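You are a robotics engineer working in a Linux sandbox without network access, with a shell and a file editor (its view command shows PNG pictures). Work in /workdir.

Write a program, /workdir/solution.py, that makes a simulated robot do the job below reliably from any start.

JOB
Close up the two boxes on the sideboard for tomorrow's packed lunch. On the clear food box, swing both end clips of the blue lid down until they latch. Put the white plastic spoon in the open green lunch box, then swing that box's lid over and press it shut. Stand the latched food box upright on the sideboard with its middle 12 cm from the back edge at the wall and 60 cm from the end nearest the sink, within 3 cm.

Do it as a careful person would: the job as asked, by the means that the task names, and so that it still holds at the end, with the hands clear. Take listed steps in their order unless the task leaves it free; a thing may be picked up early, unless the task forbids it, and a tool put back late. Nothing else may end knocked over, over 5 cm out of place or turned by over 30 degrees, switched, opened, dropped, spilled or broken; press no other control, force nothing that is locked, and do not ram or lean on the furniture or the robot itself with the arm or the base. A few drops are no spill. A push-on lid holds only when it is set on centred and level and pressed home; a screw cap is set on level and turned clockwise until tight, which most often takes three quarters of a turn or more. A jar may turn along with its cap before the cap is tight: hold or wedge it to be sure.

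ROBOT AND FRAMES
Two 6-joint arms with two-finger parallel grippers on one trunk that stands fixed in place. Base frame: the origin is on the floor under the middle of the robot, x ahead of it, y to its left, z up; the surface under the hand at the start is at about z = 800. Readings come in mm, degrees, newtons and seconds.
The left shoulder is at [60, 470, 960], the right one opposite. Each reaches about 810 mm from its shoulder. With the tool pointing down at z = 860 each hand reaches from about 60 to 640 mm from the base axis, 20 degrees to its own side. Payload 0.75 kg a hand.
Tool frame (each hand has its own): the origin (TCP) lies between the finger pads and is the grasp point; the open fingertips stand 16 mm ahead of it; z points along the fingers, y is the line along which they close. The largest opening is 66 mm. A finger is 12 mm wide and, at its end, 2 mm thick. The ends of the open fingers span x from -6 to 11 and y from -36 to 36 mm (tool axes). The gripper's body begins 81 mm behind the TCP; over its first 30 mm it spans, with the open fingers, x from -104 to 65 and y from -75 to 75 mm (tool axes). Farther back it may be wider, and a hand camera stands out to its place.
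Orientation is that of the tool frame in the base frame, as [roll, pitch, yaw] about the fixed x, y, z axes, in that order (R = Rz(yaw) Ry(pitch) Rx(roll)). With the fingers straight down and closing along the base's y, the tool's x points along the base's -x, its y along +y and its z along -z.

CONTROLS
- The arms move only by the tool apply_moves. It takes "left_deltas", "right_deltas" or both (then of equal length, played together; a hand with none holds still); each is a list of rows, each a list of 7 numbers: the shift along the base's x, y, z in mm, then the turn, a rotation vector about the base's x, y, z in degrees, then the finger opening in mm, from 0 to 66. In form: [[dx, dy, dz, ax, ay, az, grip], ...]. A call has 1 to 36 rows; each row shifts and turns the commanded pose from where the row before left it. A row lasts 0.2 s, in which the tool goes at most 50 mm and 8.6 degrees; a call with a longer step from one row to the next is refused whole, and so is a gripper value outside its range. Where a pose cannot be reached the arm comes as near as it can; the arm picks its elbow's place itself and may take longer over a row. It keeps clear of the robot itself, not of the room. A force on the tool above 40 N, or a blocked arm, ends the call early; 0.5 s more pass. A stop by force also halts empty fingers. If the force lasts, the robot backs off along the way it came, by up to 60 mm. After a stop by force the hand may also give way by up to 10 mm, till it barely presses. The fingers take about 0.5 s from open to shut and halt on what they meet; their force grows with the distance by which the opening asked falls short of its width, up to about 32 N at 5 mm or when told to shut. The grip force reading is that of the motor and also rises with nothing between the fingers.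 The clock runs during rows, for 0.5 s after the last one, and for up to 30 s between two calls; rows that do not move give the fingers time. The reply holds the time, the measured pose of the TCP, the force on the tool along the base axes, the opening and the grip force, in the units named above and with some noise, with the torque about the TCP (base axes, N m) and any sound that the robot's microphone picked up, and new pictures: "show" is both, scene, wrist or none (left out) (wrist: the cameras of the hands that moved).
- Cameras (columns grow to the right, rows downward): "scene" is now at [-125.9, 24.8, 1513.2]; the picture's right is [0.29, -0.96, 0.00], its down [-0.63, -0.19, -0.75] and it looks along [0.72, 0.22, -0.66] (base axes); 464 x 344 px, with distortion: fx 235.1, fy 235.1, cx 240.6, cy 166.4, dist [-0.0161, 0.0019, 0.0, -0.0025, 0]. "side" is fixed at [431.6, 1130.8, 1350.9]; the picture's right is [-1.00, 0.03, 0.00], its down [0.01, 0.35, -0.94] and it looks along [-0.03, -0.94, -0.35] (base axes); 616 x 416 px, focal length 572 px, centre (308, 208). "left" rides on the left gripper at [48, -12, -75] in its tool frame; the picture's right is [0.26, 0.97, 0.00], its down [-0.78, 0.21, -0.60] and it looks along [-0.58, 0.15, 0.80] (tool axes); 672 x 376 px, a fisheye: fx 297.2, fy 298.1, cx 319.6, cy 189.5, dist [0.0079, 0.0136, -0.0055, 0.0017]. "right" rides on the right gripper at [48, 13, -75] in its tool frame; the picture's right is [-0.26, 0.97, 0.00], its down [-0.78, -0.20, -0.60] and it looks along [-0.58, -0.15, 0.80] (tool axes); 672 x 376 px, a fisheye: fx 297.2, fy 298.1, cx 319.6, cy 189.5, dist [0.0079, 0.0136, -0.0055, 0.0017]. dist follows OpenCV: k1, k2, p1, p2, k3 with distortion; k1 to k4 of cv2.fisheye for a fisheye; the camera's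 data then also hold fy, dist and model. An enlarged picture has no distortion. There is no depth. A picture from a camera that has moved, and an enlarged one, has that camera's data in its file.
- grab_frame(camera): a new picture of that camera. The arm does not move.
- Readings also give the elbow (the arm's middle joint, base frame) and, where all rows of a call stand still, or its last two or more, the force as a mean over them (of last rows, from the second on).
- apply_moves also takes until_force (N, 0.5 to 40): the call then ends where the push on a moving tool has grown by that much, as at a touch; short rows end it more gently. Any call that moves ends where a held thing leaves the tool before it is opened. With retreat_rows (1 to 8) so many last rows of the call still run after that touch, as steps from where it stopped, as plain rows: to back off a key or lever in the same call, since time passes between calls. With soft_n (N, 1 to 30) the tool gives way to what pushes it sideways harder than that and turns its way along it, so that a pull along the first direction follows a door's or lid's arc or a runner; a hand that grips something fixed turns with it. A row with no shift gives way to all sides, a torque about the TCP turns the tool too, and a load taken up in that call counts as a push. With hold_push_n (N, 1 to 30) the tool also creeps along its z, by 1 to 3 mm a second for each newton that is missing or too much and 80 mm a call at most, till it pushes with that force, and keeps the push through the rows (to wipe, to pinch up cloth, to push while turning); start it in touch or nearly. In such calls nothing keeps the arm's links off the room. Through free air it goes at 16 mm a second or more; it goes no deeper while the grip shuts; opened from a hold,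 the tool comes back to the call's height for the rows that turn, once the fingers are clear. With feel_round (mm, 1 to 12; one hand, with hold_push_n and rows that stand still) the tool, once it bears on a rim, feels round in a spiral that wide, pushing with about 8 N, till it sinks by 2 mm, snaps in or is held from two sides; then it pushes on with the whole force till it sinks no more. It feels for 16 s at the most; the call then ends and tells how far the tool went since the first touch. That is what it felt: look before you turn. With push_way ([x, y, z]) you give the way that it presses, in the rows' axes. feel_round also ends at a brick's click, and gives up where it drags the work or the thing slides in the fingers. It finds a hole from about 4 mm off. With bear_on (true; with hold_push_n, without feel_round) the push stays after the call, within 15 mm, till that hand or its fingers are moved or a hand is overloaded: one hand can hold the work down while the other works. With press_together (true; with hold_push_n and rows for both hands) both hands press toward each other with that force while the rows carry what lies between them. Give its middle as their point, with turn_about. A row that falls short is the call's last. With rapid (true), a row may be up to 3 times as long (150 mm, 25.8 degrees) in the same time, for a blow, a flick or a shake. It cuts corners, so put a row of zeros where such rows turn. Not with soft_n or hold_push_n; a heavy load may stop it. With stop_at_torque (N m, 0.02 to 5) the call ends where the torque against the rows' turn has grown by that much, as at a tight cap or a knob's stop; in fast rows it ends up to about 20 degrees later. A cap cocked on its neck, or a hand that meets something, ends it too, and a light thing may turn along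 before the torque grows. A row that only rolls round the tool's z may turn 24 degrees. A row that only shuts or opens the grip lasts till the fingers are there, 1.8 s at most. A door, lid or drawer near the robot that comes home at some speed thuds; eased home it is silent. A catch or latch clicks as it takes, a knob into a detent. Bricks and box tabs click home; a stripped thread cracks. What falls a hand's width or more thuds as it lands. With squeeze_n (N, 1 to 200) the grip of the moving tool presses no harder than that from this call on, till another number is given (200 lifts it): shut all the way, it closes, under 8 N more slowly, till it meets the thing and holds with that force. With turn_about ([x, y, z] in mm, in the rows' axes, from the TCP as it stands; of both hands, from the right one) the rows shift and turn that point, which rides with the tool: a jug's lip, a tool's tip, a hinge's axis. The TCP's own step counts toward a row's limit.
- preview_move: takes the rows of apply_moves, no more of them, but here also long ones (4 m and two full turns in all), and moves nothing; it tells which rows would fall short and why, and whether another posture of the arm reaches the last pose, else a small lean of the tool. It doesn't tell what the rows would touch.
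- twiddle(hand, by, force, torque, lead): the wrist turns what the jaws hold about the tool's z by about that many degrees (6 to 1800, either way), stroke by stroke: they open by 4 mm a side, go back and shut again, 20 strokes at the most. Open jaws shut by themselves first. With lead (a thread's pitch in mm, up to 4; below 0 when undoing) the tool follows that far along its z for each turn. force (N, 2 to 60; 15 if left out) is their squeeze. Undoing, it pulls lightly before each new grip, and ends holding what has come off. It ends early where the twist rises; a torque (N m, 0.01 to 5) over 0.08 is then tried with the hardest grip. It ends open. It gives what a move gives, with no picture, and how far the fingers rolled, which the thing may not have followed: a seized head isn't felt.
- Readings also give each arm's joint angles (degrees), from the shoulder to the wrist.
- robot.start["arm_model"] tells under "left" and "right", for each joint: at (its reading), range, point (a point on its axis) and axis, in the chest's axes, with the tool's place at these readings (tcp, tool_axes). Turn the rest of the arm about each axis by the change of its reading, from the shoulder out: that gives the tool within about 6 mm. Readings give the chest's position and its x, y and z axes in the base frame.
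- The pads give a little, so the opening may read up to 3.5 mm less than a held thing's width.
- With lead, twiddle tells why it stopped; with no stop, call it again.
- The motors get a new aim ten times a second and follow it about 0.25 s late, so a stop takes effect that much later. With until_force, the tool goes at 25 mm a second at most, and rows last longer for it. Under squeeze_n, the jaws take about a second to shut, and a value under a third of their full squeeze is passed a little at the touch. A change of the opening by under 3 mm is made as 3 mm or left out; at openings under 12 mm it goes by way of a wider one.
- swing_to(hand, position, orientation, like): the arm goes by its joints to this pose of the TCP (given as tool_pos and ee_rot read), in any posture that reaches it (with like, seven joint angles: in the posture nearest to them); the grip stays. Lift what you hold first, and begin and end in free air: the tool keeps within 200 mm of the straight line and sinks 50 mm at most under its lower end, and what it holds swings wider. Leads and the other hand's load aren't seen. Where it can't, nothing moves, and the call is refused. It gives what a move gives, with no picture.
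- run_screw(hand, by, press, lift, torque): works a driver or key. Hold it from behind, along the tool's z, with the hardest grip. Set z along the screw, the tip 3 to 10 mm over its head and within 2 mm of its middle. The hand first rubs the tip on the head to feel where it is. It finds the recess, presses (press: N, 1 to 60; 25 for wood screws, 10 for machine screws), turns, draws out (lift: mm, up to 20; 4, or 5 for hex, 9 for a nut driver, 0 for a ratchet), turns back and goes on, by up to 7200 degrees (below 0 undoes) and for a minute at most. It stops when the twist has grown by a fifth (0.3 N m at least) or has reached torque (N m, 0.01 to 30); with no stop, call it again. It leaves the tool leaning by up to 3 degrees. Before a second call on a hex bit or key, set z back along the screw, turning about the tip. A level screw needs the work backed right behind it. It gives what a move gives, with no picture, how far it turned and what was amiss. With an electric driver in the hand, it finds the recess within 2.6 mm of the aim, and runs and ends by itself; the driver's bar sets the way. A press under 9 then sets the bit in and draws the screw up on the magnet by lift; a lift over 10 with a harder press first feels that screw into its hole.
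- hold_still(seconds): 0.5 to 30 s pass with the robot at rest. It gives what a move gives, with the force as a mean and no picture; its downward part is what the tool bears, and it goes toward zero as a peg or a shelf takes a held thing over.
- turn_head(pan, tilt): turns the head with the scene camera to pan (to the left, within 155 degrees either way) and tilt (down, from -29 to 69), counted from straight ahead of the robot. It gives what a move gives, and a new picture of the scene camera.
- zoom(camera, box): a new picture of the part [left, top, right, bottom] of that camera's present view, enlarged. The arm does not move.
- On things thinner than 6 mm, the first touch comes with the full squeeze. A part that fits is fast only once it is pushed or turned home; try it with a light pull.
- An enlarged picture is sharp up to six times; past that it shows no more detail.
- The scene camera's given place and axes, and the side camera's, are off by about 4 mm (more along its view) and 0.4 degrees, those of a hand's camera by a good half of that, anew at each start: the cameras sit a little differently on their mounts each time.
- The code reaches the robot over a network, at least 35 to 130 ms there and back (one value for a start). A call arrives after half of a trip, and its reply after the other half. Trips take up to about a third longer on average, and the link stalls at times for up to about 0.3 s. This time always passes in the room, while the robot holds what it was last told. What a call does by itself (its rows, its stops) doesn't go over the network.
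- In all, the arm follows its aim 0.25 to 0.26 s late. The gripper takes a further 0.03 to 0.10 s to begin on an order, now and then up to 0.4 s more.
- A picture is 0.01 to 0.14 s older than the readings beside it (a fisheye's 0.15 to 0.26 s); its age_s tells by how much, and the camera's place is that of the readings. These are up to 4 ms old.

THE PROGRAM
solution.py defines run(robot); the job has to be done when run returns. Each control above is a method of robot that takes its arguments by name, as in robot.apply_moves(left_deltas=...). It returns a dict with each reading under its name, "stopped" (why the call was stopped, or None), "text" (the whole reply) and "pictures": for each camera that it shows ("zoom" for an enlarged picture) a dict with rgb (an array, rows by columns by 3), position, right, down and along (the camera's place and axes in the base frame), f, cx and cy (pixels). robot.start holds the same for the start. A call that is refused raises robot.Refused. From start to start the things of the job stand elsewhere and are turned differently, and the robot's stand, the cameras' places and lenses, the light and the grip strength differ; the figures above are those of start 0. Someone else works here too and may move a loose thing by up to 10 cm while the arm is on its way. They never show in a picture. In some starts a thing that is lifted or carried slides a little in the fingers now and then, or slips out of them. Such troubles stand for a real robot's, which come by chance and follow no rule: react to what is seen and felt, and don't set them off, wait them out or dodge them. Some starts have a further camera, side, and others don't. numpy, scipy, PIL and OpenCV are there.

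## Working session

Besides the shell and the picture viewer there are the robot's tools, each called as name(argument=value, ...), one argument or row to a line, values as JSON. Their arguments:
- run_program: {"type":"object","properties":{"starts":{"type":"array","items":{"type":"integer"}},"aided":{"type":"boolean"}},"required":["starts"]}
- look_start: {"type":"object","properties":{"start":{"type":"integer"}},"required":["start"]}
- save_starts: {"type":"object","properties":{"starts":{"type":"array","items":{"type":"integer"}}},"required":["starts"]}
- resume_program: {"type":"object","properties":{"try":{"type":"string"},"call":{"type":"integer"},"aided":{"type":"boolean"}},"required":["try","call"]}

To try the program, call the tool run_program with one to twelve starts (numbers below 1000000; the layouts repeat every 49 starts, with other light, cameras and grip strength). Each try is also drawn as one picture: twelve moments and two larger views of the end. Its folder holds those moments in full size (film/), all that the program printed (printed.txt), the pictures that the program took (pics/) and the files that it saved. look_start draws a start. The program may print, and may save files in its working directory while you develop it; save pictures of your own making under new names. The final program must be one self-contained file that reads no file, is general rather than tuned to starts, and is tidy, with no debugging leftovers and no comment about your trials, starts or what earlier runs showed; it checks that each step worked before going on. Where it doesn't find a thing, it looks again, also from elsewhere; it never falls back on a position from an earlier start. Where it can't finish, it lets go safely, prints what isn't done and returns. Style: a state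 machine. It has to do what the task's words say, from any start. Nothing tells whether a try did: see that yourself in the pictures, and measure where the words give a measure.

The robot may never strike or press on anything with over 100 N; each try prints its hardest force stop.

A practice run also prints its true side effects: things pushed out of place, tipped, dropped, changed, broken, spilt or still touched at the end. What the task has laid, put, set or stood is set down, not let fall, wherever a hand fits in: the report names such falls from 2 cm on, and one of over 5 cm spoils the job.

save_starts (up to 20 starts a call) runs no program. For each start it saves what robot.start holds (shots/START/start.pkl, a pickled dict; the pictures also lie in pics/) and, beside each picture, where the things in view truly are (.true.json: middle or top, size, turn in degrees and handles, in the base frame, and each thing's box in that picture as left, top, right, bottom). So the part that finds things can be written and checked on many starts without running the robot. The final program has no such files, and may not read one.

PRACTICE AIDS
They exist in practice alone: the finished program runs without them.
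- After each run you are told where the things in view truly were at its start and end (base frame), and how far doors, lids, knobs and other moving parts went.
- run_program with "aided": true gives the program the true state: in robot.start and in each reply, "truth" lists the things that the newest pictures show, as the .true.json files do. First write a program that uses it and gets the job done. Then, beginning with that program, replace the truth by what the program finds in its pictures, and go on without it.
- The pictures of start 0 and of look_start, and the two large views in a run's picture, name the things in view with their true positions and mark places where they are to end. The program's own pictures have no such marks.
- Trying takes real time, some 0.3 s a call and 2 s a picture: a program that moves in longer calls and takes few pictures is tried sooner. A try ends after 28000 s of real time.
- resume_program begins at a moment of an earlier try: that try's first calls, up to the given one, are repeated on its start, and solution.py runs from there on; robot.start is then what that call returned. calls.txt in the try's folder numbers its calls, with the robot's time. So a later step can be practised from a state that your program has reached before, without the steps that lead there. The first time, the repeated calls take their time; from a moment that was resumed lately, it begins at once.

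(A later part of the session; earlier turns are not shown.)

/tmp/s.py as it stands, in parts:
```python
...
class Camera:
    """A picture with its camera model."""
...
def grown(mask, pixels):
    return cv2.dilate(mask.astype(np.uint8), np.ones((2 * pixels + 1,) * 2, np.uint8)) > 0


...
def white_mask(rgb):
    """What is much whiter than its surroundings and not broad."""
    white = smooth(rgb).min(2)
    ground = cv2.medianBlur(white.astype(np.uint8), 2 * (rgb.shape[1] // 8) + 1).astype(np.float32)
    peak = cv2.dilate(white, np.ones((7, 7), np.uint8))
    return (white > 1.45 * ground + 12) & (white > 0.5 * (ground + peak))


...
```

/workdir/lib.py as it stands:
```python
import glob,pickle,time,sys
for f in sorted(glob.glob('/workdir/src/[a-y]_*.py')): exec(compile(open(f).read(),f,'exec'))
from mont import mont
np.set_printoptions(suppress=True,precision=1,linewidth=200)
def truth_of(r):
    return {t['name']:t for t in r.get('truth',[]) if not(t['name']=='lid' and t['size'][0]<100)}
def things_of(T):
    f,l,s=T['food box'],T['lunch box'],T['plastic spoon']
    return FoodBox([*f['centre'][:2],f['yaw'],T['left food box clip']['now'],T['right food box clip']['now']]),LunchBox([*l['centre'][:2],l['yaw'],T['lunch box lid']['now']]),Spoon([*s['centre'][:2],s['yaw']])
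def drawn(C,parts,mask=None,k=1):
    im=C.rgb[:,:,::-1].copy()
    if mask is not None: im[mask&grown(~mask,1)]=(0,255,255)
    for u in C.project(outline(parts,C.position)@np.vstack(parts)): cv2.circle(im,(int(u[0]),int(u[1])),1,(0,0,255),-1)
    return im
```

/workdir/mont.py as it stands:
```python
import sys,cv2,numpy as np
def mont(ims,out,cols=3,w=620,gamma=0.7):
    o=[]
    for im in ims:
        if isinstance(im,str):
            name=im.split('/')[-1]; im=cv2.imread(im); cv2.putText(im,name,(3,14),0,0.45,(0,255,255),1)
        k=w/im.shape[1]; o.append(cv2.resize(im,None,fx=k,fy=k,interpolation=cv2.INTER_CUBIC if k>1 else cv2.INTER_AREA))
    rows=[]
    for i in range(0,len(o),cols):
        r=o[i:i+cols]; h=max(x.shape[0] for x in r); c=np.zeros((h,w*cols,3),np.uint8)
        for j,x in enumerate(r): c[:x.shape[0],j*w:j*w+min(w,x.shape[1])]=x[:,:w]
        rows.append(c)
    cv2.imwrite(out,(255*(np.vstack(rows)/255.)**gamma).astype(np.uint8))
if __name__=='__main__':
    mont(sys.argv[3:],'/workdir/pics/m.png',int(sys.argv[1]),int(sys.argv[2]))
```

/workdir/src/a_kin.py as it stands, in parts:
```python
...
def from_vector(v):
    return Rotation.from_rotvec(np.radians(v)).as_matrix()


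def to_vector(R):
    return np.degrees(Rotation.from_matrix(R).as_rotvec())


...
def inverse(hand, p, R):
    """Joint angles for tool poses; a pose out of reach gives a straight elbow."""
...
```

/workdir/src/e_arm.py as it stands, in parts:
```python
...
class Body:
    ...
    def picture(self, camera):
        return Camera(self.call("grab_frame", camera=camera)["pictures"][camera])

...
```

```bash
cd /workdir && grep -n "" runs/024_start123/out.txt | sed -n '/== lay_spoon/,$p' | cut -c1-200 | head -70; cat av.py; cat replay.py
```

```text
78:== lay_spoon
79:#53 t123 l36 [629,20,948] F[-11,7,1] g7 | F[491,-177,830] y73 t0 L[614,158,821] y64 t0 S[633,5,933] y73 t49 c0.0 c0.0 LL105.0
80:#54 t126 l10 [659,188,890] F[10,-6,3] g7 | F[491,-177,830] y73 t0 L[614,158,821] y64 t0 S[662,183,874] y50 t34 c0.0 c0.0 LL105.0
81:#55 grab_frame {'camera': 'left'}
82:align left lunch box [ 6.2 -4.4  2.9  2.5 -0.7 -0.1] 0.99 0.09 [-25.  68.  21.  -1.  67. 109.]
83:#56 t128 l6 [618,163,883] F[32,-15,0] g7 | F[491,-177,830] y73 t0 L[614,158,821] y64 t0 S[618,154,865] y44 t31 c0.0 c0.0 LL105.0
84:#57 grab_frame {'camera': 'left'}
85:align left lunch box [ 5.6 -4.1  2.3  2.6 -0.5 -0.2] 0.95 0.04 [-24.  63.  34. -17.  64. 118.]
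86:#58 t130 l5 [621,162,861] F[11,-4,4] g7 | F[491,-177,830] y73 t0 L[614,158,821] y64 t0 S[620,153,844] y43 t33 c0.0 c0.0 LL105.0
87:#59 t131 l5 [622,162,860] F[-27,12,-1] g7 | F[491,-177,830] y73 t0 L[614,158,821] y64 t0 S[622,152,844] y43 t33 c0.0 c0.0 LL105.0
88:#60 t133 l5 [623,162,856] F[-27,13,0] g7 | F[491,-177,830] y73 t0 L[614,158,821] y64 t0 S[622,153,839] y43 t32 c0.0 c0.0 LL105.0
89:#61 t135 l6 [622,161,828] F[-8,4,3] g7 | F[491,-177,830] y73 t0 L[614,158,822] y64 t0 S[621,152,812] y42 t30 c0.0 c0.0 LL105.0
90:#62 t136 l3 [623,160,828] F[21,-8,9] g20 | F[491,-177,830] y73 t0 L[613,159,822] y64 t0 S[622,150,810] y42 t0 c0.0 c0.0 LL105.0
91:#63 t138 l8 [624,162,881] F[-1,1,-9] g20 | F[491,-177,830] y73 t0 L[613,160,822] y65 t0 S[622,151,810] y42 t0 c0.0 c0.0 LL105.0
92:#64 t151 l33 [260,479,1064] F[11,-1,5] g20 | F[491,-177,830] y73 t0 L[613,160,822] y65 t0 S[622,151,810] y42 t0 c0.0 c0.0 LL105.0
93:#65 t159 r26 [559,39,867] F[-24,-21,2] g66 | F[491,-177,830] y73 t0 L[613,160,822] y65 t0 S[622,151,810] y42 t0 c0.0 c0.0 LL105.0
94:#66 grab_frame {'camera': 'right'}
95:align right lunch box [ 4.1 -4.  -0.7  0.5 -3.2  1.9] 0.99 0.39 [ 41.  70.  30.  24.  41. -34.]
96:seen right spoon [512.9 127.7 246.5] 0.63 0.63
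97:== take_spoon
98:#67 t170 r32 [265,-472,1058] F[-1,1,-10] g66 | F[491,-177,830] y73 t0 L[613,160,822] y65 t0 S[622,151,810] y42 t0 c0.0 c0.0 LL105.0
99:#68 grab_frame {'camera': 'scene'}
100:#69 zoom {'camera': 'scene', 'box': [257, 145, 335, 203]}
101:seen scene food box [ 499.3 -183.6   73.6   14.    11.7] 0.97 1.00
102:#70 zoom {'camera': 'scene', 'box': [186, 126, 263, 184]}
103:seen scene lunch box [618.1 156.6  64.8 105. ] 0.98 1.00
104:#71 turn_head {'pan': 32, 'tilt': 38}
105:#72 grab_frame {'camera': 'scene'}
106:#73 zoom {'camera': 'scene', 'box': [289, 141, 367, 199]}
107:seen scene spoon [727.2 106.8 167.8] 0.08 1.00
108:#74 turn_head {'pan': -20, 'tilt': 50}
109:#75 grab_frame {'camera': 'scene'}
110:#76 zoom {'camera': 'scene', 'box': [188, 132, 266, 189]}
111:seen scene spoon [ 478.  -182.1   77.8] 0.58 1.00
112:#77 grab_frame {'camera': 'side'}
113:#78 zoom {'camera': 'side', 'box': [513, 276, 616, 345]}
114:seen side spoon [967.1 -51.5  36.1] 0.76 0.13
115:#79 grab_frame {'camera': 'left'}
116:seen left spoon [277.5 170.  261.4] 0.34 0.84
117:#80 grab_frame {'camera': 'right'}
118:#81 t187 r27 [558,39,867] F[-25,-21,2] g66 | F[491,-177,830] y73 t0 L[613,160,822] y65 t0 S[622,151,810] y42 t0 c0.0 c0.0 LL105.0
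119:#82 grab_frame {'camera': 'right'}
120:align right lunch box [ 3.7 -2.8 -0.   0.6 -3.3  2.3] 0.99 0.39 [ 41.  70.  30.  24.  41. -34.]
121:seen right spoon [512.1 128.8 245.5] 0.63 0.61
122:#83 t194 r17 [452,-209,949] F[16,12,-1] g66 | F[491,-177,830] y73 t0 L[613,160,822] y65 t0 S[622,151,810] y42 t0 c0.0 c0.0 LL105.0
123:#84 grab_frame {'camera': 'right'}
124:align right food box [ 3.8 -1.3 -1.5  0.4 -2.   3.8] 0.98 0.74 [34. 31. 74. -0. 68.  3.]
125:seen right spoon [362.6 -54.6 106.9] 0.61 0.71
126:Looking again: the spoon is not to be seen.
127:== take_spoon
128:#85 t199 r17 [262,-477,1052] F[12,1,5] g66 | F[491,-177,830] y73 t0 L[613,160,822] y65 t0 S[622,151,810] y42 t0 c0.0 c0.0 LL105.0
129:#86 turn_head {'pan': 7, 'tilt': 45}
130:#87 grab_frame {'camera': 'scene'}
131:#88 zoom {'camera': 'scene', 'box': [257, 146, 335, 203]}
132:seen scene food box [ 499.7 -184.    73.5   13.4   11.9] 0.97 1.00
133:#89 zoom {'camera': 'scene', 'box': [186, 127, 263, 184]}
134:seen scene lunch box [618.3 156.5  65.  105. ] 0.98 1.00
135:#90 turn_head {'pan': 32, 'tilt': 38}
136:#91 grab_frame {'camera': 'scene'}
137:#92 zoom {'camera': 'scene', 'box': [255, 151, 332, 209]}
138:seen scene spoon [700.8 212.  239.2] 0.39 1.00
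139:#93 turn_head {'pan': -20, 'tilt': 50}
140:#94 grab_frame {'camera': 'scene'}
141:#95 zoom {'camera': 'scene', 'box': [188, 132, 266, 190]}
142:seen scene spoon [ 479.3 -178.4   77.9] 0.57 1.00
143:#96 grab_frame {'camera': 'side'}
144:#97 zoom {'camera': 'side', 'box': [513, 277, 616, 347]}
145:seen side spoon [924.9 -78.8  54.1] 0.21 0.37
146:#98 grab_frame {'camera': 'left'}
147:seen left spoon [519.8 522.5  19.2] 0.58 0.21
"""av.py RUN:CALL ... -> overlays in pics/m.png"""
import sys,os,pickle,cv2
args=sys.argv[1:]; sys.argv=sys.argv[:1]
import aligns
from lib import *
from mont import mont
ims=[]
for a in args:
    run,ns=a.split(':'); run='runs/'+run
    A=pickle.load(open(run+'/aligns.pkl','rb')) if os.path.exists(run+'/aligns.pkl') else aligns.collect(run)
    for a in A:
        if str(a['n']) in ns.split(','):
            th=globals()[a['thing'][0]](a['thing'][1]); C=Camera(a['pic']); im=drawn(C.corrected(a['p'],a['error']),th.parts(),th.mask(C.rgb))
            cv2.putText(im,run[-8:]+' '+str(a['n']),(5,20),0,0.7,(255,255,255),2); ims.append(im)
mont(ims,'pics/m.png',2,672)
"""Replay a run's replies through the solution.py that made it; gives G (its globals) and job at the end or at call N."""
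import pickle,sys,io,contextlib,numpy as np
np.set_printoptions(suppress=True,precision=1,linewidth=200)
class Stop(BaseException): pass
def replay(run,upto=10**9,src=None):
    log=pickle.load(open(run+'/log.pkl','rb')); G={'__name__':'sol'}
    import types; m=types.ModuleType('sol'); sys.modules['sol']=m; G=m.__dict__
    exec(compile(open(src or run+'/solution.py').read(),'sol','exec'),G)
    class Fake:
        start=log[0][1]; n=0
        class Refused(Exception): pass
        def __getattr__(s,name):
            def g(**kw):
                s.n+=1
                if s.n>=len(log) or s.n>upto: raise Stop
                assert log[s.n][0][0]==name,(s.n,name,log[s.n][0][0])
                return log[s.n][1]
            return g
    job=G['Job'](Fake())
    with contextlib.redirect_stdout(io.StringIO()):
        try: job.run()
        except Stop: pass
    return G,job,log
```

```bash
cd /workdir && cat > t24.py <<'E'
from lib import *
run=sys.argv[1]; log=pickle.load(open('runs/'+run+'/log.pkl','rb')); ims=[]; cast=None
for n in map(int,sys.argv[2].split(',')):
    (name,kw),r=log[n]; pic=list(r['pictures'].values())[0]; C=Camera(pic)
    im=C.rgb[:,:,::-1].copy(); m=white_mask(C.rgb); im[m&grown(~m,1)]=(0,0,255)
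    cv2.putText(im,str(n),(5,20),0,0.7,(255,255,255),2); ims.append(im)
mont(ims,'pics/m.png',2,672)
E
python3 t24.py 024_start123 66,68,72,84
```

```text
(no output)
```

View /workdir/pics/m.png

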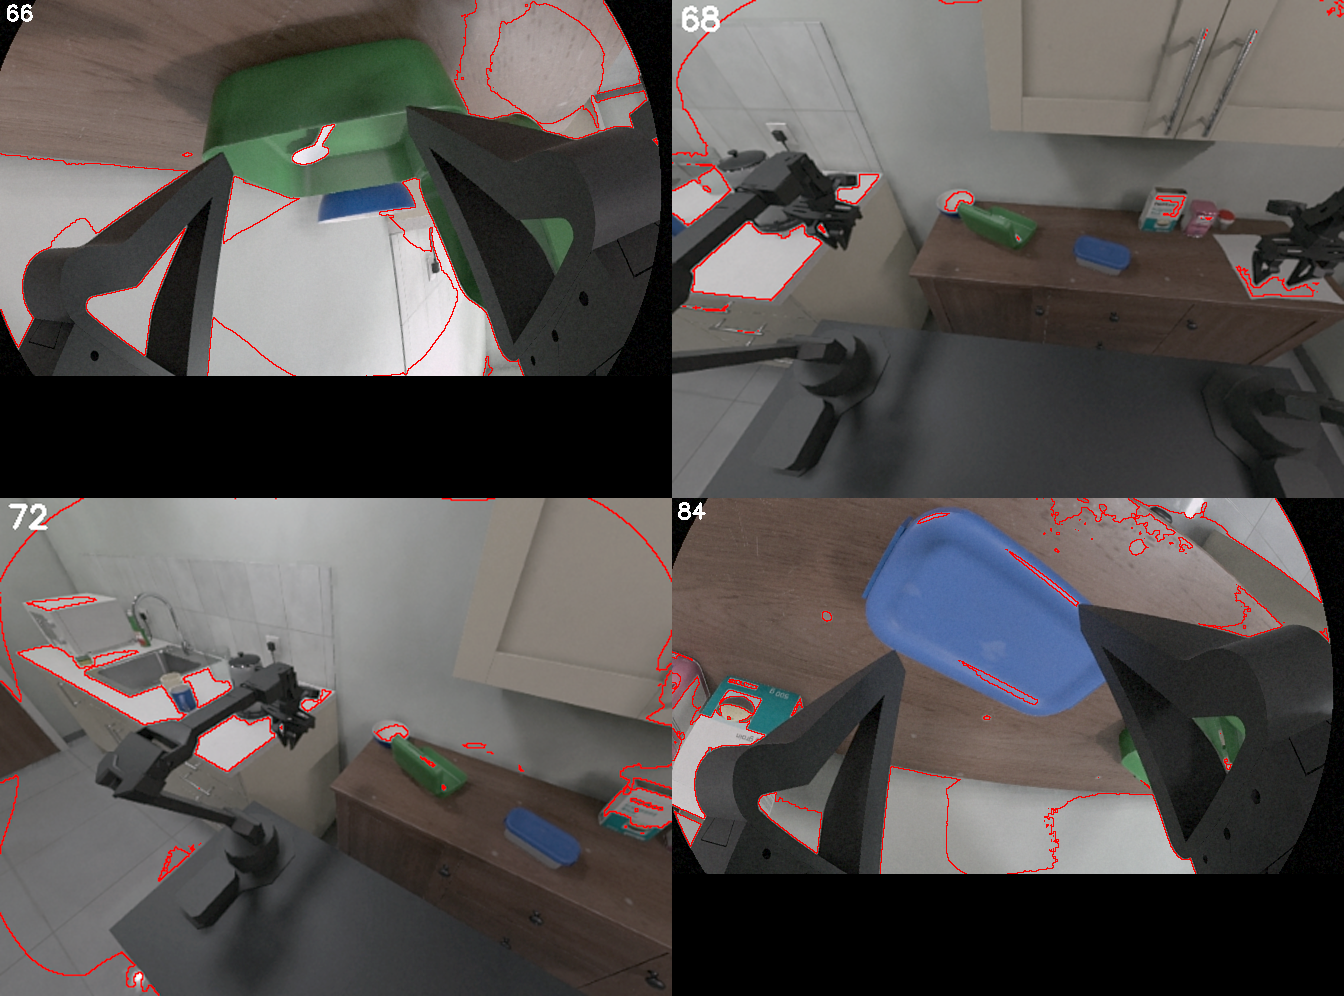

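```bash
cd /workdir && cat > t25.py <<'E'
from lib import *
log=pickle.load(open('runs/024_start127/log.pkl','rb'))
def pose(r,h): return np.array(r[h+'_tool_pos']),Rotation.from_euler('xyz',r[h+'_ee_rot'],degrees=True).as_matrix()
for n in (60,61,62,63):
    (name,kw),r=log[n]; p,R=pose(log[n-1][1],'left')
    print(n,log[n-1][1]['left_joint angles'] if 'left_joint angles' in log[n-1][1] else [k for k in log[n-1][1]],inverse('left',p,R))
    print([l for l in r['text'].split('\n') if 'reach' in l or 'joint' in l])
    if n<62:
      for i,row in enumerate(kw['left_deltas']):
        p=p+row[:3]; R=from_vector(row[3:6])@R
        if i%2: print('   ',i+1,p,inverse('left',p,R))
print(log[0][1]['arm_model']['left'])
E
python3 t25.py
```

```text
60 [57.2, 53.7, 0.0, 42.5, -13.1, 82.3, 119.9] [ -57.2   64.9   31.2   13.1   82.4 -119.9]
['left_joint angles: [46.5, 55.0, 0.0, 15.2, -12.6, 65.8, 25.2]', 'left hand out of reach, approached as far as the arm can: row 16 (row 16: the arm is stretched; short by 9.0 mm and 3.0 degrees)', 'right_joint angles: [-0.4, -27.5, 0.0, 118.7, -3.0, 89.6, -1.3]', "left joints allow a turn about the tool's z of: [200.0, -150.0]"]
    2 [402.9 -23.8 889.1] [ -59.8   63.4   29.5   14.1   79.6 -110.8]
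    4 [389.3 -51.3 916.5] [ -62.3   61.9   27.9   14.8   77.2 -101.8]
    6 [408.7 -59.8 939.5] [-61.3  60.8  27.   15.8  73.  -91.5]
    8 [456.3 -50.7 958.9] [-57.5  60.1  26.6  17.1  67.2 -80.1]
    10 [502.8 -36.7 980.8] [-53.6  59.3  26.3  18.5  61.2 -68.7]
    12 [527.7 -26.4 997.4] [-51.4  58.4  26.6  19.3  57.6 -55.8]
    14 [ 551.9  -14.5 1014.7] [-49.2  57.5  26.8  20.2  54.1 -42.9]
    16 [ 575.    -1.1 1032.7] [-47.   56.6  27.   21.   50.5 -30. ]
    18 [ 600.9   19.9 1014.6] [-44.   58.5  26.7  20.   49.1 -16. ]
    20 [ 627.9   51.9 1004.2] [-40.1  59.5  26.3  18.   49.1  -0.9]
    22 [652.9  85.5 993.8] [-36.3  60.5  25.7  15.9  49.1  14.2]
    24 [672.3 111.3 985.8] [-33.6  61.5  25.4  15.4  48.4  27.6]
    26 [684.8 128.1 977.5] [-31.9  62.5  25.1  15.7  47.7  39.3]
    28 [696.7 145.3 969.2] [-30.3  63.5  24.8  16.   47.1  51. ]
    30 [691.  158.6 937.2] [-29.9  64.7  26.3  16.7  50.1  60.4]
    32 [673.  174.2 896.2] [-30.   65.9  28.7  18.   55.4  67.3]
    34 [652.  191.8 859.6] [-30.2  67.1  31.1  19.4  60.8  74.2]
    36 [652.  191.8 859.6] [-30.2  67.1  31.1  19.4  60.8  74.2]
61 [46.5, 55.0, 0.0, 15.2, -12.6, 65.8, 25.2] [-46.5  66.    4.4  12.6  65.5 -25.3]
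['left_joint angles: [45.7, 55.0, 0.0, 16.1, -11.3, 64.5, 26.9]', 'left hand out of reach, approached as far as the arm can: row 1 (row 1: the arm is stretched; short by 20.0 mm and 4.0 degrees)', 'right_joint angles: [-0.4, -27.5, 0.0, 118.7, -3.0, 89.6, -1.3]', "left joints allow a turn about the tool's z of: [200.0, -140.0]"]
    2 [ 585.8    3.2 1101.1] [-43.6  64.1   0.    7.8  65.6 -33. ]
    4 [ 596.4   18.4 1122.1] [-41.   62.4   0.    3.6  65.2 -40.7]
    6 [ 603.4   36.9 1122.5] [-38.4  62.    0.   -0.5  66.5 -48.6]
    8 [ 609.3   56.5 1124.4] [-35.8  61.4   0.   -4.3  67.8 -57.1]
    10 [ 610.3   94.1 1118.6] [-33.1  53.6  13.8  -4.6  66.7 -64.6]
    12 [ 602.   147.5 1107.4] [-30.3  47.3  23.7  -1.6  71.2 -72.1]
    14 [ 587.2  202.4 1102.9] [-27.3  41.8  31.2   1.   76.8 -78.6]
    16 [ 565.8  257.3 1104.5] [-24.1  36.4  37.9   3.5  82.6 -84. ]
    18 [ 528.4  294.5 1089.2] [-21.9  31.3  46.8   3.5  88.1 -86.8]
    20 [ 477.1  317.9 1062.6] [-20.9  26.9  57.4   1.9  93.7 -86.9]
    22 [ 435.7  332.4 1048.9] [-20.7  23.1  65.8   1.1  96.8 -92.5]
    24 [ 403.4  340.1 1041.6] [ -21.2   19.5   72.4    0.9   98.1 -103.3]
    26 [ 387.2  349.  1026.1] [ -22.1   17.8   78.1    3.2   96.6 -114.7]
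    28 [ 388.4  359.9 1004.7] [ -22.7   17.9   82.3    7.3   92.6 -126.7]
    30 [388.7 370.3 985.2] [ -23.1   18.    86.4   10.8   88.5 -138.6]
    32 [388.3 379.9 967.3] [ -23.4   17.9   90.5   13.9   84.2 -150.1]
    34 [388.3 379.9 967.3] [ -23.4   17.9   90.5   13.9   84.2 -150.1]
62 [45.7, 55.0, 0.0, 16.1, -11.3, 64.5, 26.9] [-45.7  66.    5.5  11.4  64.1 -27. ]
['left_joint angles: [46.6, 53.8, 0.0, 14.5, -11.7, 67.5, 28.9]', 'left hand out of reach, approached as far as the arm can: row 1 (row 1: the arm is stretched; short by 10.0 mm and 1.0 degrees)', 'right_joint angles: [-0.4, -27.5, 0.0, 118.7, -3.0, 89.6, -1.3]', "left joints allow a turn about the tool's z of: [200.0, -140.0]"]
63 [46.6, 53.8, 0.0, 14.5, -11.7, 67.5, 28.9] [-46.6  65.4   2.3  11.7  68.  -28.9]
['left_joint angles: [46.2, 52.5, 0.0, 13.9, -12.6, 65.8, 31.5]', 'left hand out of reach, approached as far as the arm can: row 2 (row 2: the arm is stretched; short by 24.0 mm and 4.0 degrees)', 'right_joint angles: [-0.4, -27.5, 0.0, 118.7, -3.0, 89.6, -1.3]', "left joints allow a turn about the tool's z of: [200.0, -140.0]"]
{'at': [60.93, 21.85, 0.0, 54.77, 0.05, 104.25, 60.84], 'range': [[-175.0, 175.0], [-104.0, 70.0], [0.0, 0.0], [2.0, 178.0], [-175.0, 175.0], [-105.0, 126.0], [-175.0, 175.0]], 'point': [[60.0, 470.0, -48.0], [60.0, 470.0, 0.0], [60.0, 470.0, 0.0], [141.1, 324.1, 256.3], [235.7, 154.1, 302.6], [282.9, 69.0, 325.7], [282.1, 70.4, 221.0]], 'axis': [[0.0, 0.0, -1.0], [0.874, 0.4859, 0.0], [0.0, 0.0, 0.0], [0.874, 0.4859, 0.0], [-0.4727, 0.8503, -0.2315], [0.8741, 0.4858, -0.0008], [0.008, -0.0127, 0.9999]], 'slides': [False, False, False, False, False, False, False], 'tcp': [281.4, 71.6, 126.0], 'tool_axes': [[-1.0, 0.0008, 0.0072], [0.0009, 0.9999, 0.0127], [-0.0072, 0.0127, -0.9999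]]}
```

```bash
cd /workdir && cat > t25.py <<'E'
from lib import *
log=pickle.load(open('runs/'+sys.argv[1]+'/log.pkl','rb')); h=sys.argv[2]
def pose(r,h): return np.array(r[h+'_tool_pos']),Rotation.from_euler('xyz',r[h+'_ee_rot'],degrees=True).as_matrix()
p,R=pose(log[0][1],h)
for n,((name,kw),r) in enumerate(log):
    if h+'_deltas' in kw:
        for row in kw[h+'_deltas']: p=p+row[:3]; R=from_vector(row[3:6])@R
        pm,Rm=pose(r,h)
        print(n,{k:v for k,v in kw.items() if 'deltas' not in k},'cmd-meas',p-pm,to_vector(R@Rm.T),'q',inverse(h,pm,Rm),'dq',inverse(h,p,R)-inverse(h,pm,Rm),[l[:60] for l in r['text'].split('\n') if 'command' in l or 'reach' in l])
        if 'measured one' in r['text']: p,R=pm,Rm
E
python3 t25.py 024_start127 left | cut -c1-220
```

```text
1 {} cmd-meas [  2.9  -0.2 -10. ] [ 1.   0.6 -0.2] q [  3.9 -18.2 109.4  -0.9  89.4   3.8] dq [-1.1  1.   1.2  1.1 -1.7 -1. ] []
22 {} cmd-meas [ 1.9 -5.9  1.9] [-0.6 -1.8  0.9] q [-49.1  55.9  43.1 -34.2  47.9  50.5] dq [-0.7  0.1 -0.2  1.2 -2.2 -0.7] []
25 {} cmd-meas [ 3.1 -4.8  1.7] [-0.4 -1.5  1. ] q [-50.3  59.6  42.5 -31.8  44.3  49.6] dq [-0.5  0.4 -0.7  1.6 -1.6 -1.4] []
28 {} cmd-meas [ 3.2 -5.1  3.4] [-0.9 -1.7  1. ] q [-50.4  63.2  42.1 -34.   42.2  52.1] dq [-0.5  0.  -0.2  0.9 -2.2 -0.8] []
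30 {} cmd-meas [ 1.4 -2.4 -4.3] [ 0.  -1.2  0.8] q [-50.4  65.1  44.5 -37.2  38.1  56. ] dq [-0.5  0.4  0.1  1.  -1.9 -0.7] []
32 {} cmd-meas [ 2.3 -6.   3.5] [-0.4 -1.6  0.7] q [-50.9  67.8  39.9 -35.3  39.7  53.5] dq [-0.6  0.4 -1.2  1.8 -1.2 -1.5] []
42 {} cmd-meas [ 8.6 -3.2 27. ] [-1.7 -3.1  1.2] q [-46.9  64.9  47.8 -38.2  37.5  59.3] dq [-0.1 -2.5  0.4  1.2 -2.  -0.9] []
43 {} cmd-meas [ 3.2 -5.2 33.2] [-2.2 -2.8  0.7] q [-49.7  59.2  43.2 -32.4  44.1  50.6] dq [-0.4 -2.3 -0.9  1.5 -0.9 -1.3] []
44 {} cmd-meas [ 1.2  1.3 -5.9] [ 1.4 -0.6  0.6] q [ -2.7 -18.4 106.7   2.6  90.4  -2.1] dq [-1.1 -0.1  1.3  1.5 -1.6 -1.7] []
51 {} cmd-meas [ 2.4 -4.2  0. ] [-0.9  0.3 -0. ] q [ -61.7   71.9   20.    12.9   88.2 -121.7] dq [ 0.2  1.6 -3.3 -0.7  1.   0.5] []
53 {} cmd-meas [ 4.8 -2.1 22.4] [-2.7 -0.6 -0.2] q [ -57.    64.4   32.3   13.6   81.6 -118.6] dq [ 0.6 -2.3  0.1 -1.1 -0.6  0.8] []
55 {} cmd-meas [ 3.4  0.1 -4.1] [-0.6  0.7  0.5] q [ -55.9   64.1   37.2   13.6   74.8 -119.9] dq [ 0.6  0.8 -0.9 -1.  -0.   0.3] []
56 {} cmd-meas [ 4.4 -2.9  0. ] [-0.8  0.8  0.4] q [ -55.9   65.4   36.6   13.9   74.8 -120.5] dq [ 0.6  1.4 -2.9 -1.2  1.2  0.7] []
57 {} cmd-meas [ 4.2 -4.3 -2.9] [-1.   0.8  0.1] q [ -55.8   66.8   36.1   13.5   74.2 -120.6] dq [ 0.5  1.6 -2.7 -1.3  0.6  0.8] []
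58 {} cmd-meas [ 3.7 -3.6 -1.8] [-1.   0.8  0.1] q [ -55.8   67.1   35.8   13.5   74.2 -120.6] dq [ 0.5  1.3 -2.5 -1.4  0.6  0.8] []
59 {} cmd-meas [ 4.6 -6.5 27. ] [-3.1 -0.7 -0.4] q [ -57.2   64.9   31.2   13.1   82.4 -119.9] dq [ 0.4 -1.7 -2.  -1.2  0.5  1. ] []
60 {} cmd-meas [  86.6  195.6 -159.3] [ 71.7  -1.4 -69.1] q [-46.5  66.    4.4  12.6  65.5 -25.3] dq [ 15.3   9.1   5.7   7.3  10.5 102.2] ['left hand out of reach, approached as far as the arm can: ro']
61 {} cmd-meas [-101.2  583.1 -232.5] [-1.9 63.6 41.4] q [-45.7  66.    5.5  11.4  64.1 -27. ] dq [ 64.1 -17.2  68.9 -20.7   8.9  18.7] ['left hand out of reach, approached as far as the arm can: ro']
62 {} cmd-meas [-277.4  973.6 -355.8] [  89.9  -59.8 -121.4] q [-46.6  65.4   2.3  11.7  68.  -28.9] dq [123.9  22.8  20.4 -45.8  20.2 -64.9] ['left hand out of reach, approached as far as the arm can: ro']
63 {} cmd-meas [-460.8 1353.9 -480.6] [ 45.7  37.4 -19.9] q [-46.2  64.    2.1  12.8  66.  -31.6] dq [133.2  36.8  -2.1 -13.6   1.4 159. ] ['left hand out of reach, approached as far as the arm can: ro']
```

```bash
cd /workdir && python3 t25.py 024_start129 left | cut -c1-250 | sed -n '14,60p'; grep -h "^   !" runs/02[04]*/out.txt | sed 's/[0-9.-]\+/N/g' | sort | uniq -c | sort -rn | cut -c1-260 | head -20
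```

```text
25 {} cmd-meas [-2.2  0.9 -2.3] [1.2 0.1 0.4] q [ -0.5 -21.  110.3   2.2  86.3   3.8] dq [-1.  -0.4  0.7  1.3 -0.2 -1.4] []
30 {} cmd-meas [ 2.9 -4.4 -1.5] [ 0.  -1.1 -0.4] q [-50.3  33.5  87.6   4.7  71.1  18.8] dq [-0.5  0.6 -0.7  0.9 -0.5 -0.7] []
32 {} cmd-meas [ 2.6 -2.4  7.4] [-1.1 -2.2  0. ] q [-47.5  27.3  95.3   1.5  58.5  26.5] dq [-0.4 -1.4  0.6  1.1 -1.4 -1.1] []
34 {} cmd-meas [ 0.5  0.4 -7.6] [ 0.9 -0.7 -0. ] q [-48.1  31.   98.5   2.3  50.4  26. ] dq [-0.5  1.   0.1  1.5 -0.9 -1.5] []
35 {} cmd-meas [ 4.3 -2.4 -3.4] [ 0.3 -0.9  0.1] q [-47.9  32.   98.1   2.2  50.8  26.1] dq [-0.2  0.9 -0.7  1.1 -0.6 -1.1] []
36 {} cmd-meas [ 0.4  0.1 -8.1] [ 0.6 -0.7  0.2] q [-47.6  33.6  98.3   2.1  48.8  26.5] dq [-0.4  1.1  0.2  1.3 -1.2 -1.6] []
37 {} cmd-meas [-1.2 -0.6 -8.2] [ 0.7 -0.5  0.2] q [-47.4  33.5  98.3   2.3  48.6  26.6] dq [-0.6  1.1  0.2  1.1 -1.1 -1.6] []
38 {} cmd-meas [ 5.3 -6.3 11.7] [-1.2 -2.6  0. ] q [-47.5  27.7  95.1   1.7  58.2  26.9] dq [-0.6 -1.3 -0.6  1.3 -0.7 -1.3] []
39 {} cmd-meas [ 2.6 -0.7  0.8] [-1.6 -0.   0.1] q [ -28.9   47.3   41.   -17.6   82.3 -121.3] dq [ 0.6 -0.   0.3 -1.5 -0.8  0.7] []
41 {} cmd-meas [ 1.5 -2.4 -4. ] [-0.9  0.4  0. ] q [ -31.7   48.4   57.3    3.3   73.6 -126.2] dq [ 0.3  0.7 -0.4 -1.1 -0.4  0.5] []
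43 {} cmd-meas [ 2.7 -3.4 -1.2] [-1.3  0.2 -0. ] q [ -31.8   51.9   58.3    3.    70.  -126.8] dq [ 0.3  0.6 -0.8 -1.3 -0.3  0.8] []
44 {} cmd-meas [ 4.  -2.2  0.3] [-1.2 -0.1 -0.1] q [ -31.9   52.1   57.1    3.1   70.5 -126.4] dq [ 0.4  0.4 -0.9 -1.1 -0.3  0.8] []
45 {} cmd-meas [ 5.  -1.   9.8] [-1.7 -0.9  0.3] q [ -31.7   52.1   57.6    3.2   70.2 -126.6] dq [ 0.6 -0.9 -0.3 -1.1 -0.5  0.6] []
46 {} cmd-meas [ 1.7  0.1 -4.5] [-1.   0.3  0.2] q [ -31.7   54.    59.3    3.2   66.4 -126.8] dq [ 0.5  0.5  0.  -1.1 -0.8  0.7] []
47 {} cmd-meas [ 2.2 -0.3 -2.2] [-1.   0.4  0.2] q [ -31.7   54.    59.7    3.3   65.9 -126.9] dq [ 0.5  0.4 -0.4 -1.1 -0.3  0.7] []
48 {} cmd-meas [ 6.8 -3.4 23. ] [-2.6 -2.1 -0.1] q [ -31.7   50.3   54.7    3.    75.5 -126.5] dq [ 0.5 -2.  -0.9 -1.2 -0.3  0.9] []
49 {} cmd-meas [ 1.2 -1.5 13.1] [-0.3 -2.2  0. ] q [-31.7  32.6  71.9   0.   68.9   5.9] dq [-0.5 -1.5  0.   1.  -0.5 -0.7] []
51 {} cmd-meas [-2.4  1.1 -3.4] [ 0.9 -0.2  0.4] q [  0.9 -18.2 108.4   2.4  86.8   5. ] dq [-0.6 -0.6  1.1  1.  -0.7 -1.1] []
55 {} cmd-meas [ 2.4 -2.3 -2. ] [ 0.3 -0.3  0.2] q [-33.2  34.   79.8  16.5  45.6 -37.5] dq [-0.3  0.7 -0.7  0.8  0.1 -0.9] []
57 {} cmd-meas [ 2.6 -1.9 -0.5] [ 0.3 -0.2  0.3] q [-33.7  34.6  78.3  19.3  46.3 -34.1] dq [-0.2  0.7 -0.9  0.7  0.5 -0.7] []
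59 {} cmd-meas [ 6.3 -1.5  2.2] [ 0.  -0.7  0.4] q [-31.6  47.3  75.3  22.   36.5 -37.5] dq [ 0.   0.7 -1.5  0.7  0.5 -0.7] []
60 {} cmd-meas [ 4.9 -4.3  1.9] [ 0.1 -0.4  0.2] q [-31.7  47.3  74.8  22.   36.9 -36.9] dq [-0.3  0.8 -1.8  0.3  0.8 -0.4] []
61 {'hold_push_n': 7, 'push_way': [0, 0, -1]} cmd-meas [-0.2  0.3  8.4] [1.  0.9 0.6] q [-31.8  48.4  74.6  23.   34.4 -38. ] dq [-0.2 -0.3 -1.6 -0.8  3.3  0.7] []
62 {'hold_push_n': 7, 'push_way': [0, 0, -1]} cmd-meas [-9.3 -0.4 19. ] [1.5 2.1 0.7] q [-44.7  37.8  94.8  37.6  31.1 -64.8] dq [-0.9 -2.4 -1.3 -5.5  5.7  5. ] []
63 {} cmd-meas [ 4.4 -4.6 47.9] [-1.2 -1.3  0.5] q [-48.6  24.8  95.9  27.   45.7 -55.3] dq [-0.1 -3.6 -4.5 -2.1  6.   3. ] []
64 {} cmd-meas [-1.2  0.5 30.7] [ 0.7 -0.1  0.1] q [ -1.3 -18.  108.4   2.7  87.2   2.1] dq [-0.5 -0.  -5.8  0.7  5.8 -0.3] []
68 {} cmd-meas [ 1.5 -2.8 35.4] [-0.  -1.7  0.6] q [ -9.3  57.9  38.8 -53.   91.6  97.6] dq [-0.3 -1.8 -3.7  0.   1.6 -3.6] []
70 {} cmd-meas [ 1.5 -0.5 33.4] [-0.2 -0.9  0.8] q [ -7.6  60.7  38.9 -62.6  93.8 105.5] dq [ 0.  -1.9 -2.8 -0.4  1.1 -3.8] []
72 {} cmd-meas [ 1.  -2.1 31.8] [-0.  -0.9  0.9] q [-11.3  63.   42.4 -63.   89.5 108.5] dq [-0.2 -2.8 -0.9 -0.1  0.4 -3.1] []
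73 {} cmd-meas [ 3.8 -0.5 38.3] [-0.1 -1.8  1. ] q [-11.1  63.4  41.7 -63.1  89.5 108.6] dq [ 0.  -3.1 -1.9  0.   0.5 -3.2] []
74 {} cmd-meas [ 3.7  0.4 51.3] [-0.1 -3.4  0.7] q [-11.1  63.4  41.6 -63.2  89.4 108.4] dq [ 0.  -4.2 -2.4  0.5  0.8 -3.4] []
75 {} cmd-meas [ 1.9  0.8 52.5] [-0.1 -3.1  0.6] q [-11.1  63.4  41.6 -63.   89.7 108.5] dq [ 0.1 -4.6 -2.   0.4  1.1 -3.4] []
76 {} cmd-meas [ 3.1  0.2 55.8] [-0.2 -3.4  1. ] q [-11.1  63.4  41.6 -62.8  89.8 108.7] dq [ 0.  -4.9 -2.   0.3  0.7 -3.6] []
77 {} cmd-meas [ 0.5 -0.1 48.6] [ 0.1 -3.4  1.1] q [ -8.1  31.8  82.2 -62.4  87.9 118.4] dq [-0.1 -4.8 -3.2  0.3  1.  -4.7] []
78 {} cmd-meas [-1.6  1.  31.1] [ 1.3 -0.2  0.5] q [ -0.  -18.9 110.3   1.6  87.2   6.1] dq [-1.  -0.3 -5.7  1.3  5.9 -1.3] []
82 {} cmd-meas [ 2.5 -2.8 32. ] [ 0.2 -1.1 -0.2] q [-48.5  23.8  82.6   0.6  71.5  -3.9] dq [-0.5 -1.1 -4.8  1.   5.3 -0.4] []
84 {} cmd-meas [ 1.8  0.4 42.8] [-0.4 -1.8  0.3] q [-48.6  16.4  93.4   2.8  55.1  -0.4] dq [-0.3 -2.9 -4.5  1.2  6.  -0.7] []
86 {} cmd-meas [ 1.9  0.1 28.5] [ 1.1 -0.3  0.7] q [-48.   20.6  99.3   3.4  44.8  -1.2] dq [-0.4 -1.9 -3.6  1.2  6.2 -1.3] []
87 {'hold_push_n': 12, 'push_way': [0, 0, -1]} cmd-meas [ 0.3  2.  42.6] [2.  0.4 0.6] q [-48.   21.9 100.8   3.5  40.9  -1.5] dq [-0.4 -3.2 -5.1  1.1 10.1 -1. ] []
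88 {} cmd-meas [ 1.1 -3.8 69.8] [-1.  -1.8  0.3] q [-48.5  17.9  92.4   3.   56.2  -0.4] dq [-0.7 -3.6 -8.7  0.8 10.5 -0.6] []
89 {} cmd-meas [-2.7  1.5 52.3] [ 0.9 -0.1  0.3] q [  0.8 -18.7 108.2   1.6  87.6   4.9] dq [ -0.5   0.4 -10.3   1.    9.8  -0.4] []
93 {} cmd-meas [ 3.4 -7.1 54.8] [ 0.2 -0.1  0.1] q [-47.6  27.1  85.3  -2.   71.8 -34.6] dq [-0.4 -1.7 -8.5  0.2 10.2 -0.9] []
95 {} cmd-meas [ 0.  -2.3 67.9] [-0.6 -1.   0.5] q [-50.6  22.   91.9  18.5  49.7 -42.6] dq [-0.5 -4.1 -7.8 -1.5 10.6  2.8] []
97 {} cmd-meas [ 1.3  0.4 51.1] [0.9 0.4 0.5] q [-49.9  25.9  94.1  20.8  43.3 -46. ] dq [-0.  -3.5 -5.9 -2.6 10.   3.9] []
98 {} cmd-meas [ 4.4 -3.5 55.4] [ 0.3 -0.2  0.5] q [-49.7  26.4  94.1  20.1  43.1 -44.9] dq [-0.1 -3.4 -6.7 -2.4  9.9  3.6] []
99 {'hold_push_n': 7, 'push_way': [0, 0, -1]} cmd-meas [ 0.4  0.4 58.8] [1.2 0.9 0.8] q [-49.7  27.   94.3  21.2  41.1 -45.9] dq [-0.1 -4.  -6.9 -3.4 12.   4.6] []
100 {'hold_push_n': 7, 'push_way': [0, 0, -1]} cmd-meas [ 4.2  5.7 58.4] [1.5 1.3 1. ] q [-35.8  37.6  77.1  12.4  44.7 -24.3] dq [ 0.5 -2.7 -7.9 -1.3 12.3  2.5] []
     37    ! heard: click
      5    ! left hand out of reach, approached as far as the arm can: row N (row N: the arm is stretched; short by N mm and N degrees)
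      1    ! the left wrist leant on something, up to N N
      1    ! stopped in row N (left hand): the force on the tool passed its limit at N N (the readings are from after the stop); the commanded pose is now the measured one
      1    ! heard: thud, thud
      1    ! heard: click, click
```

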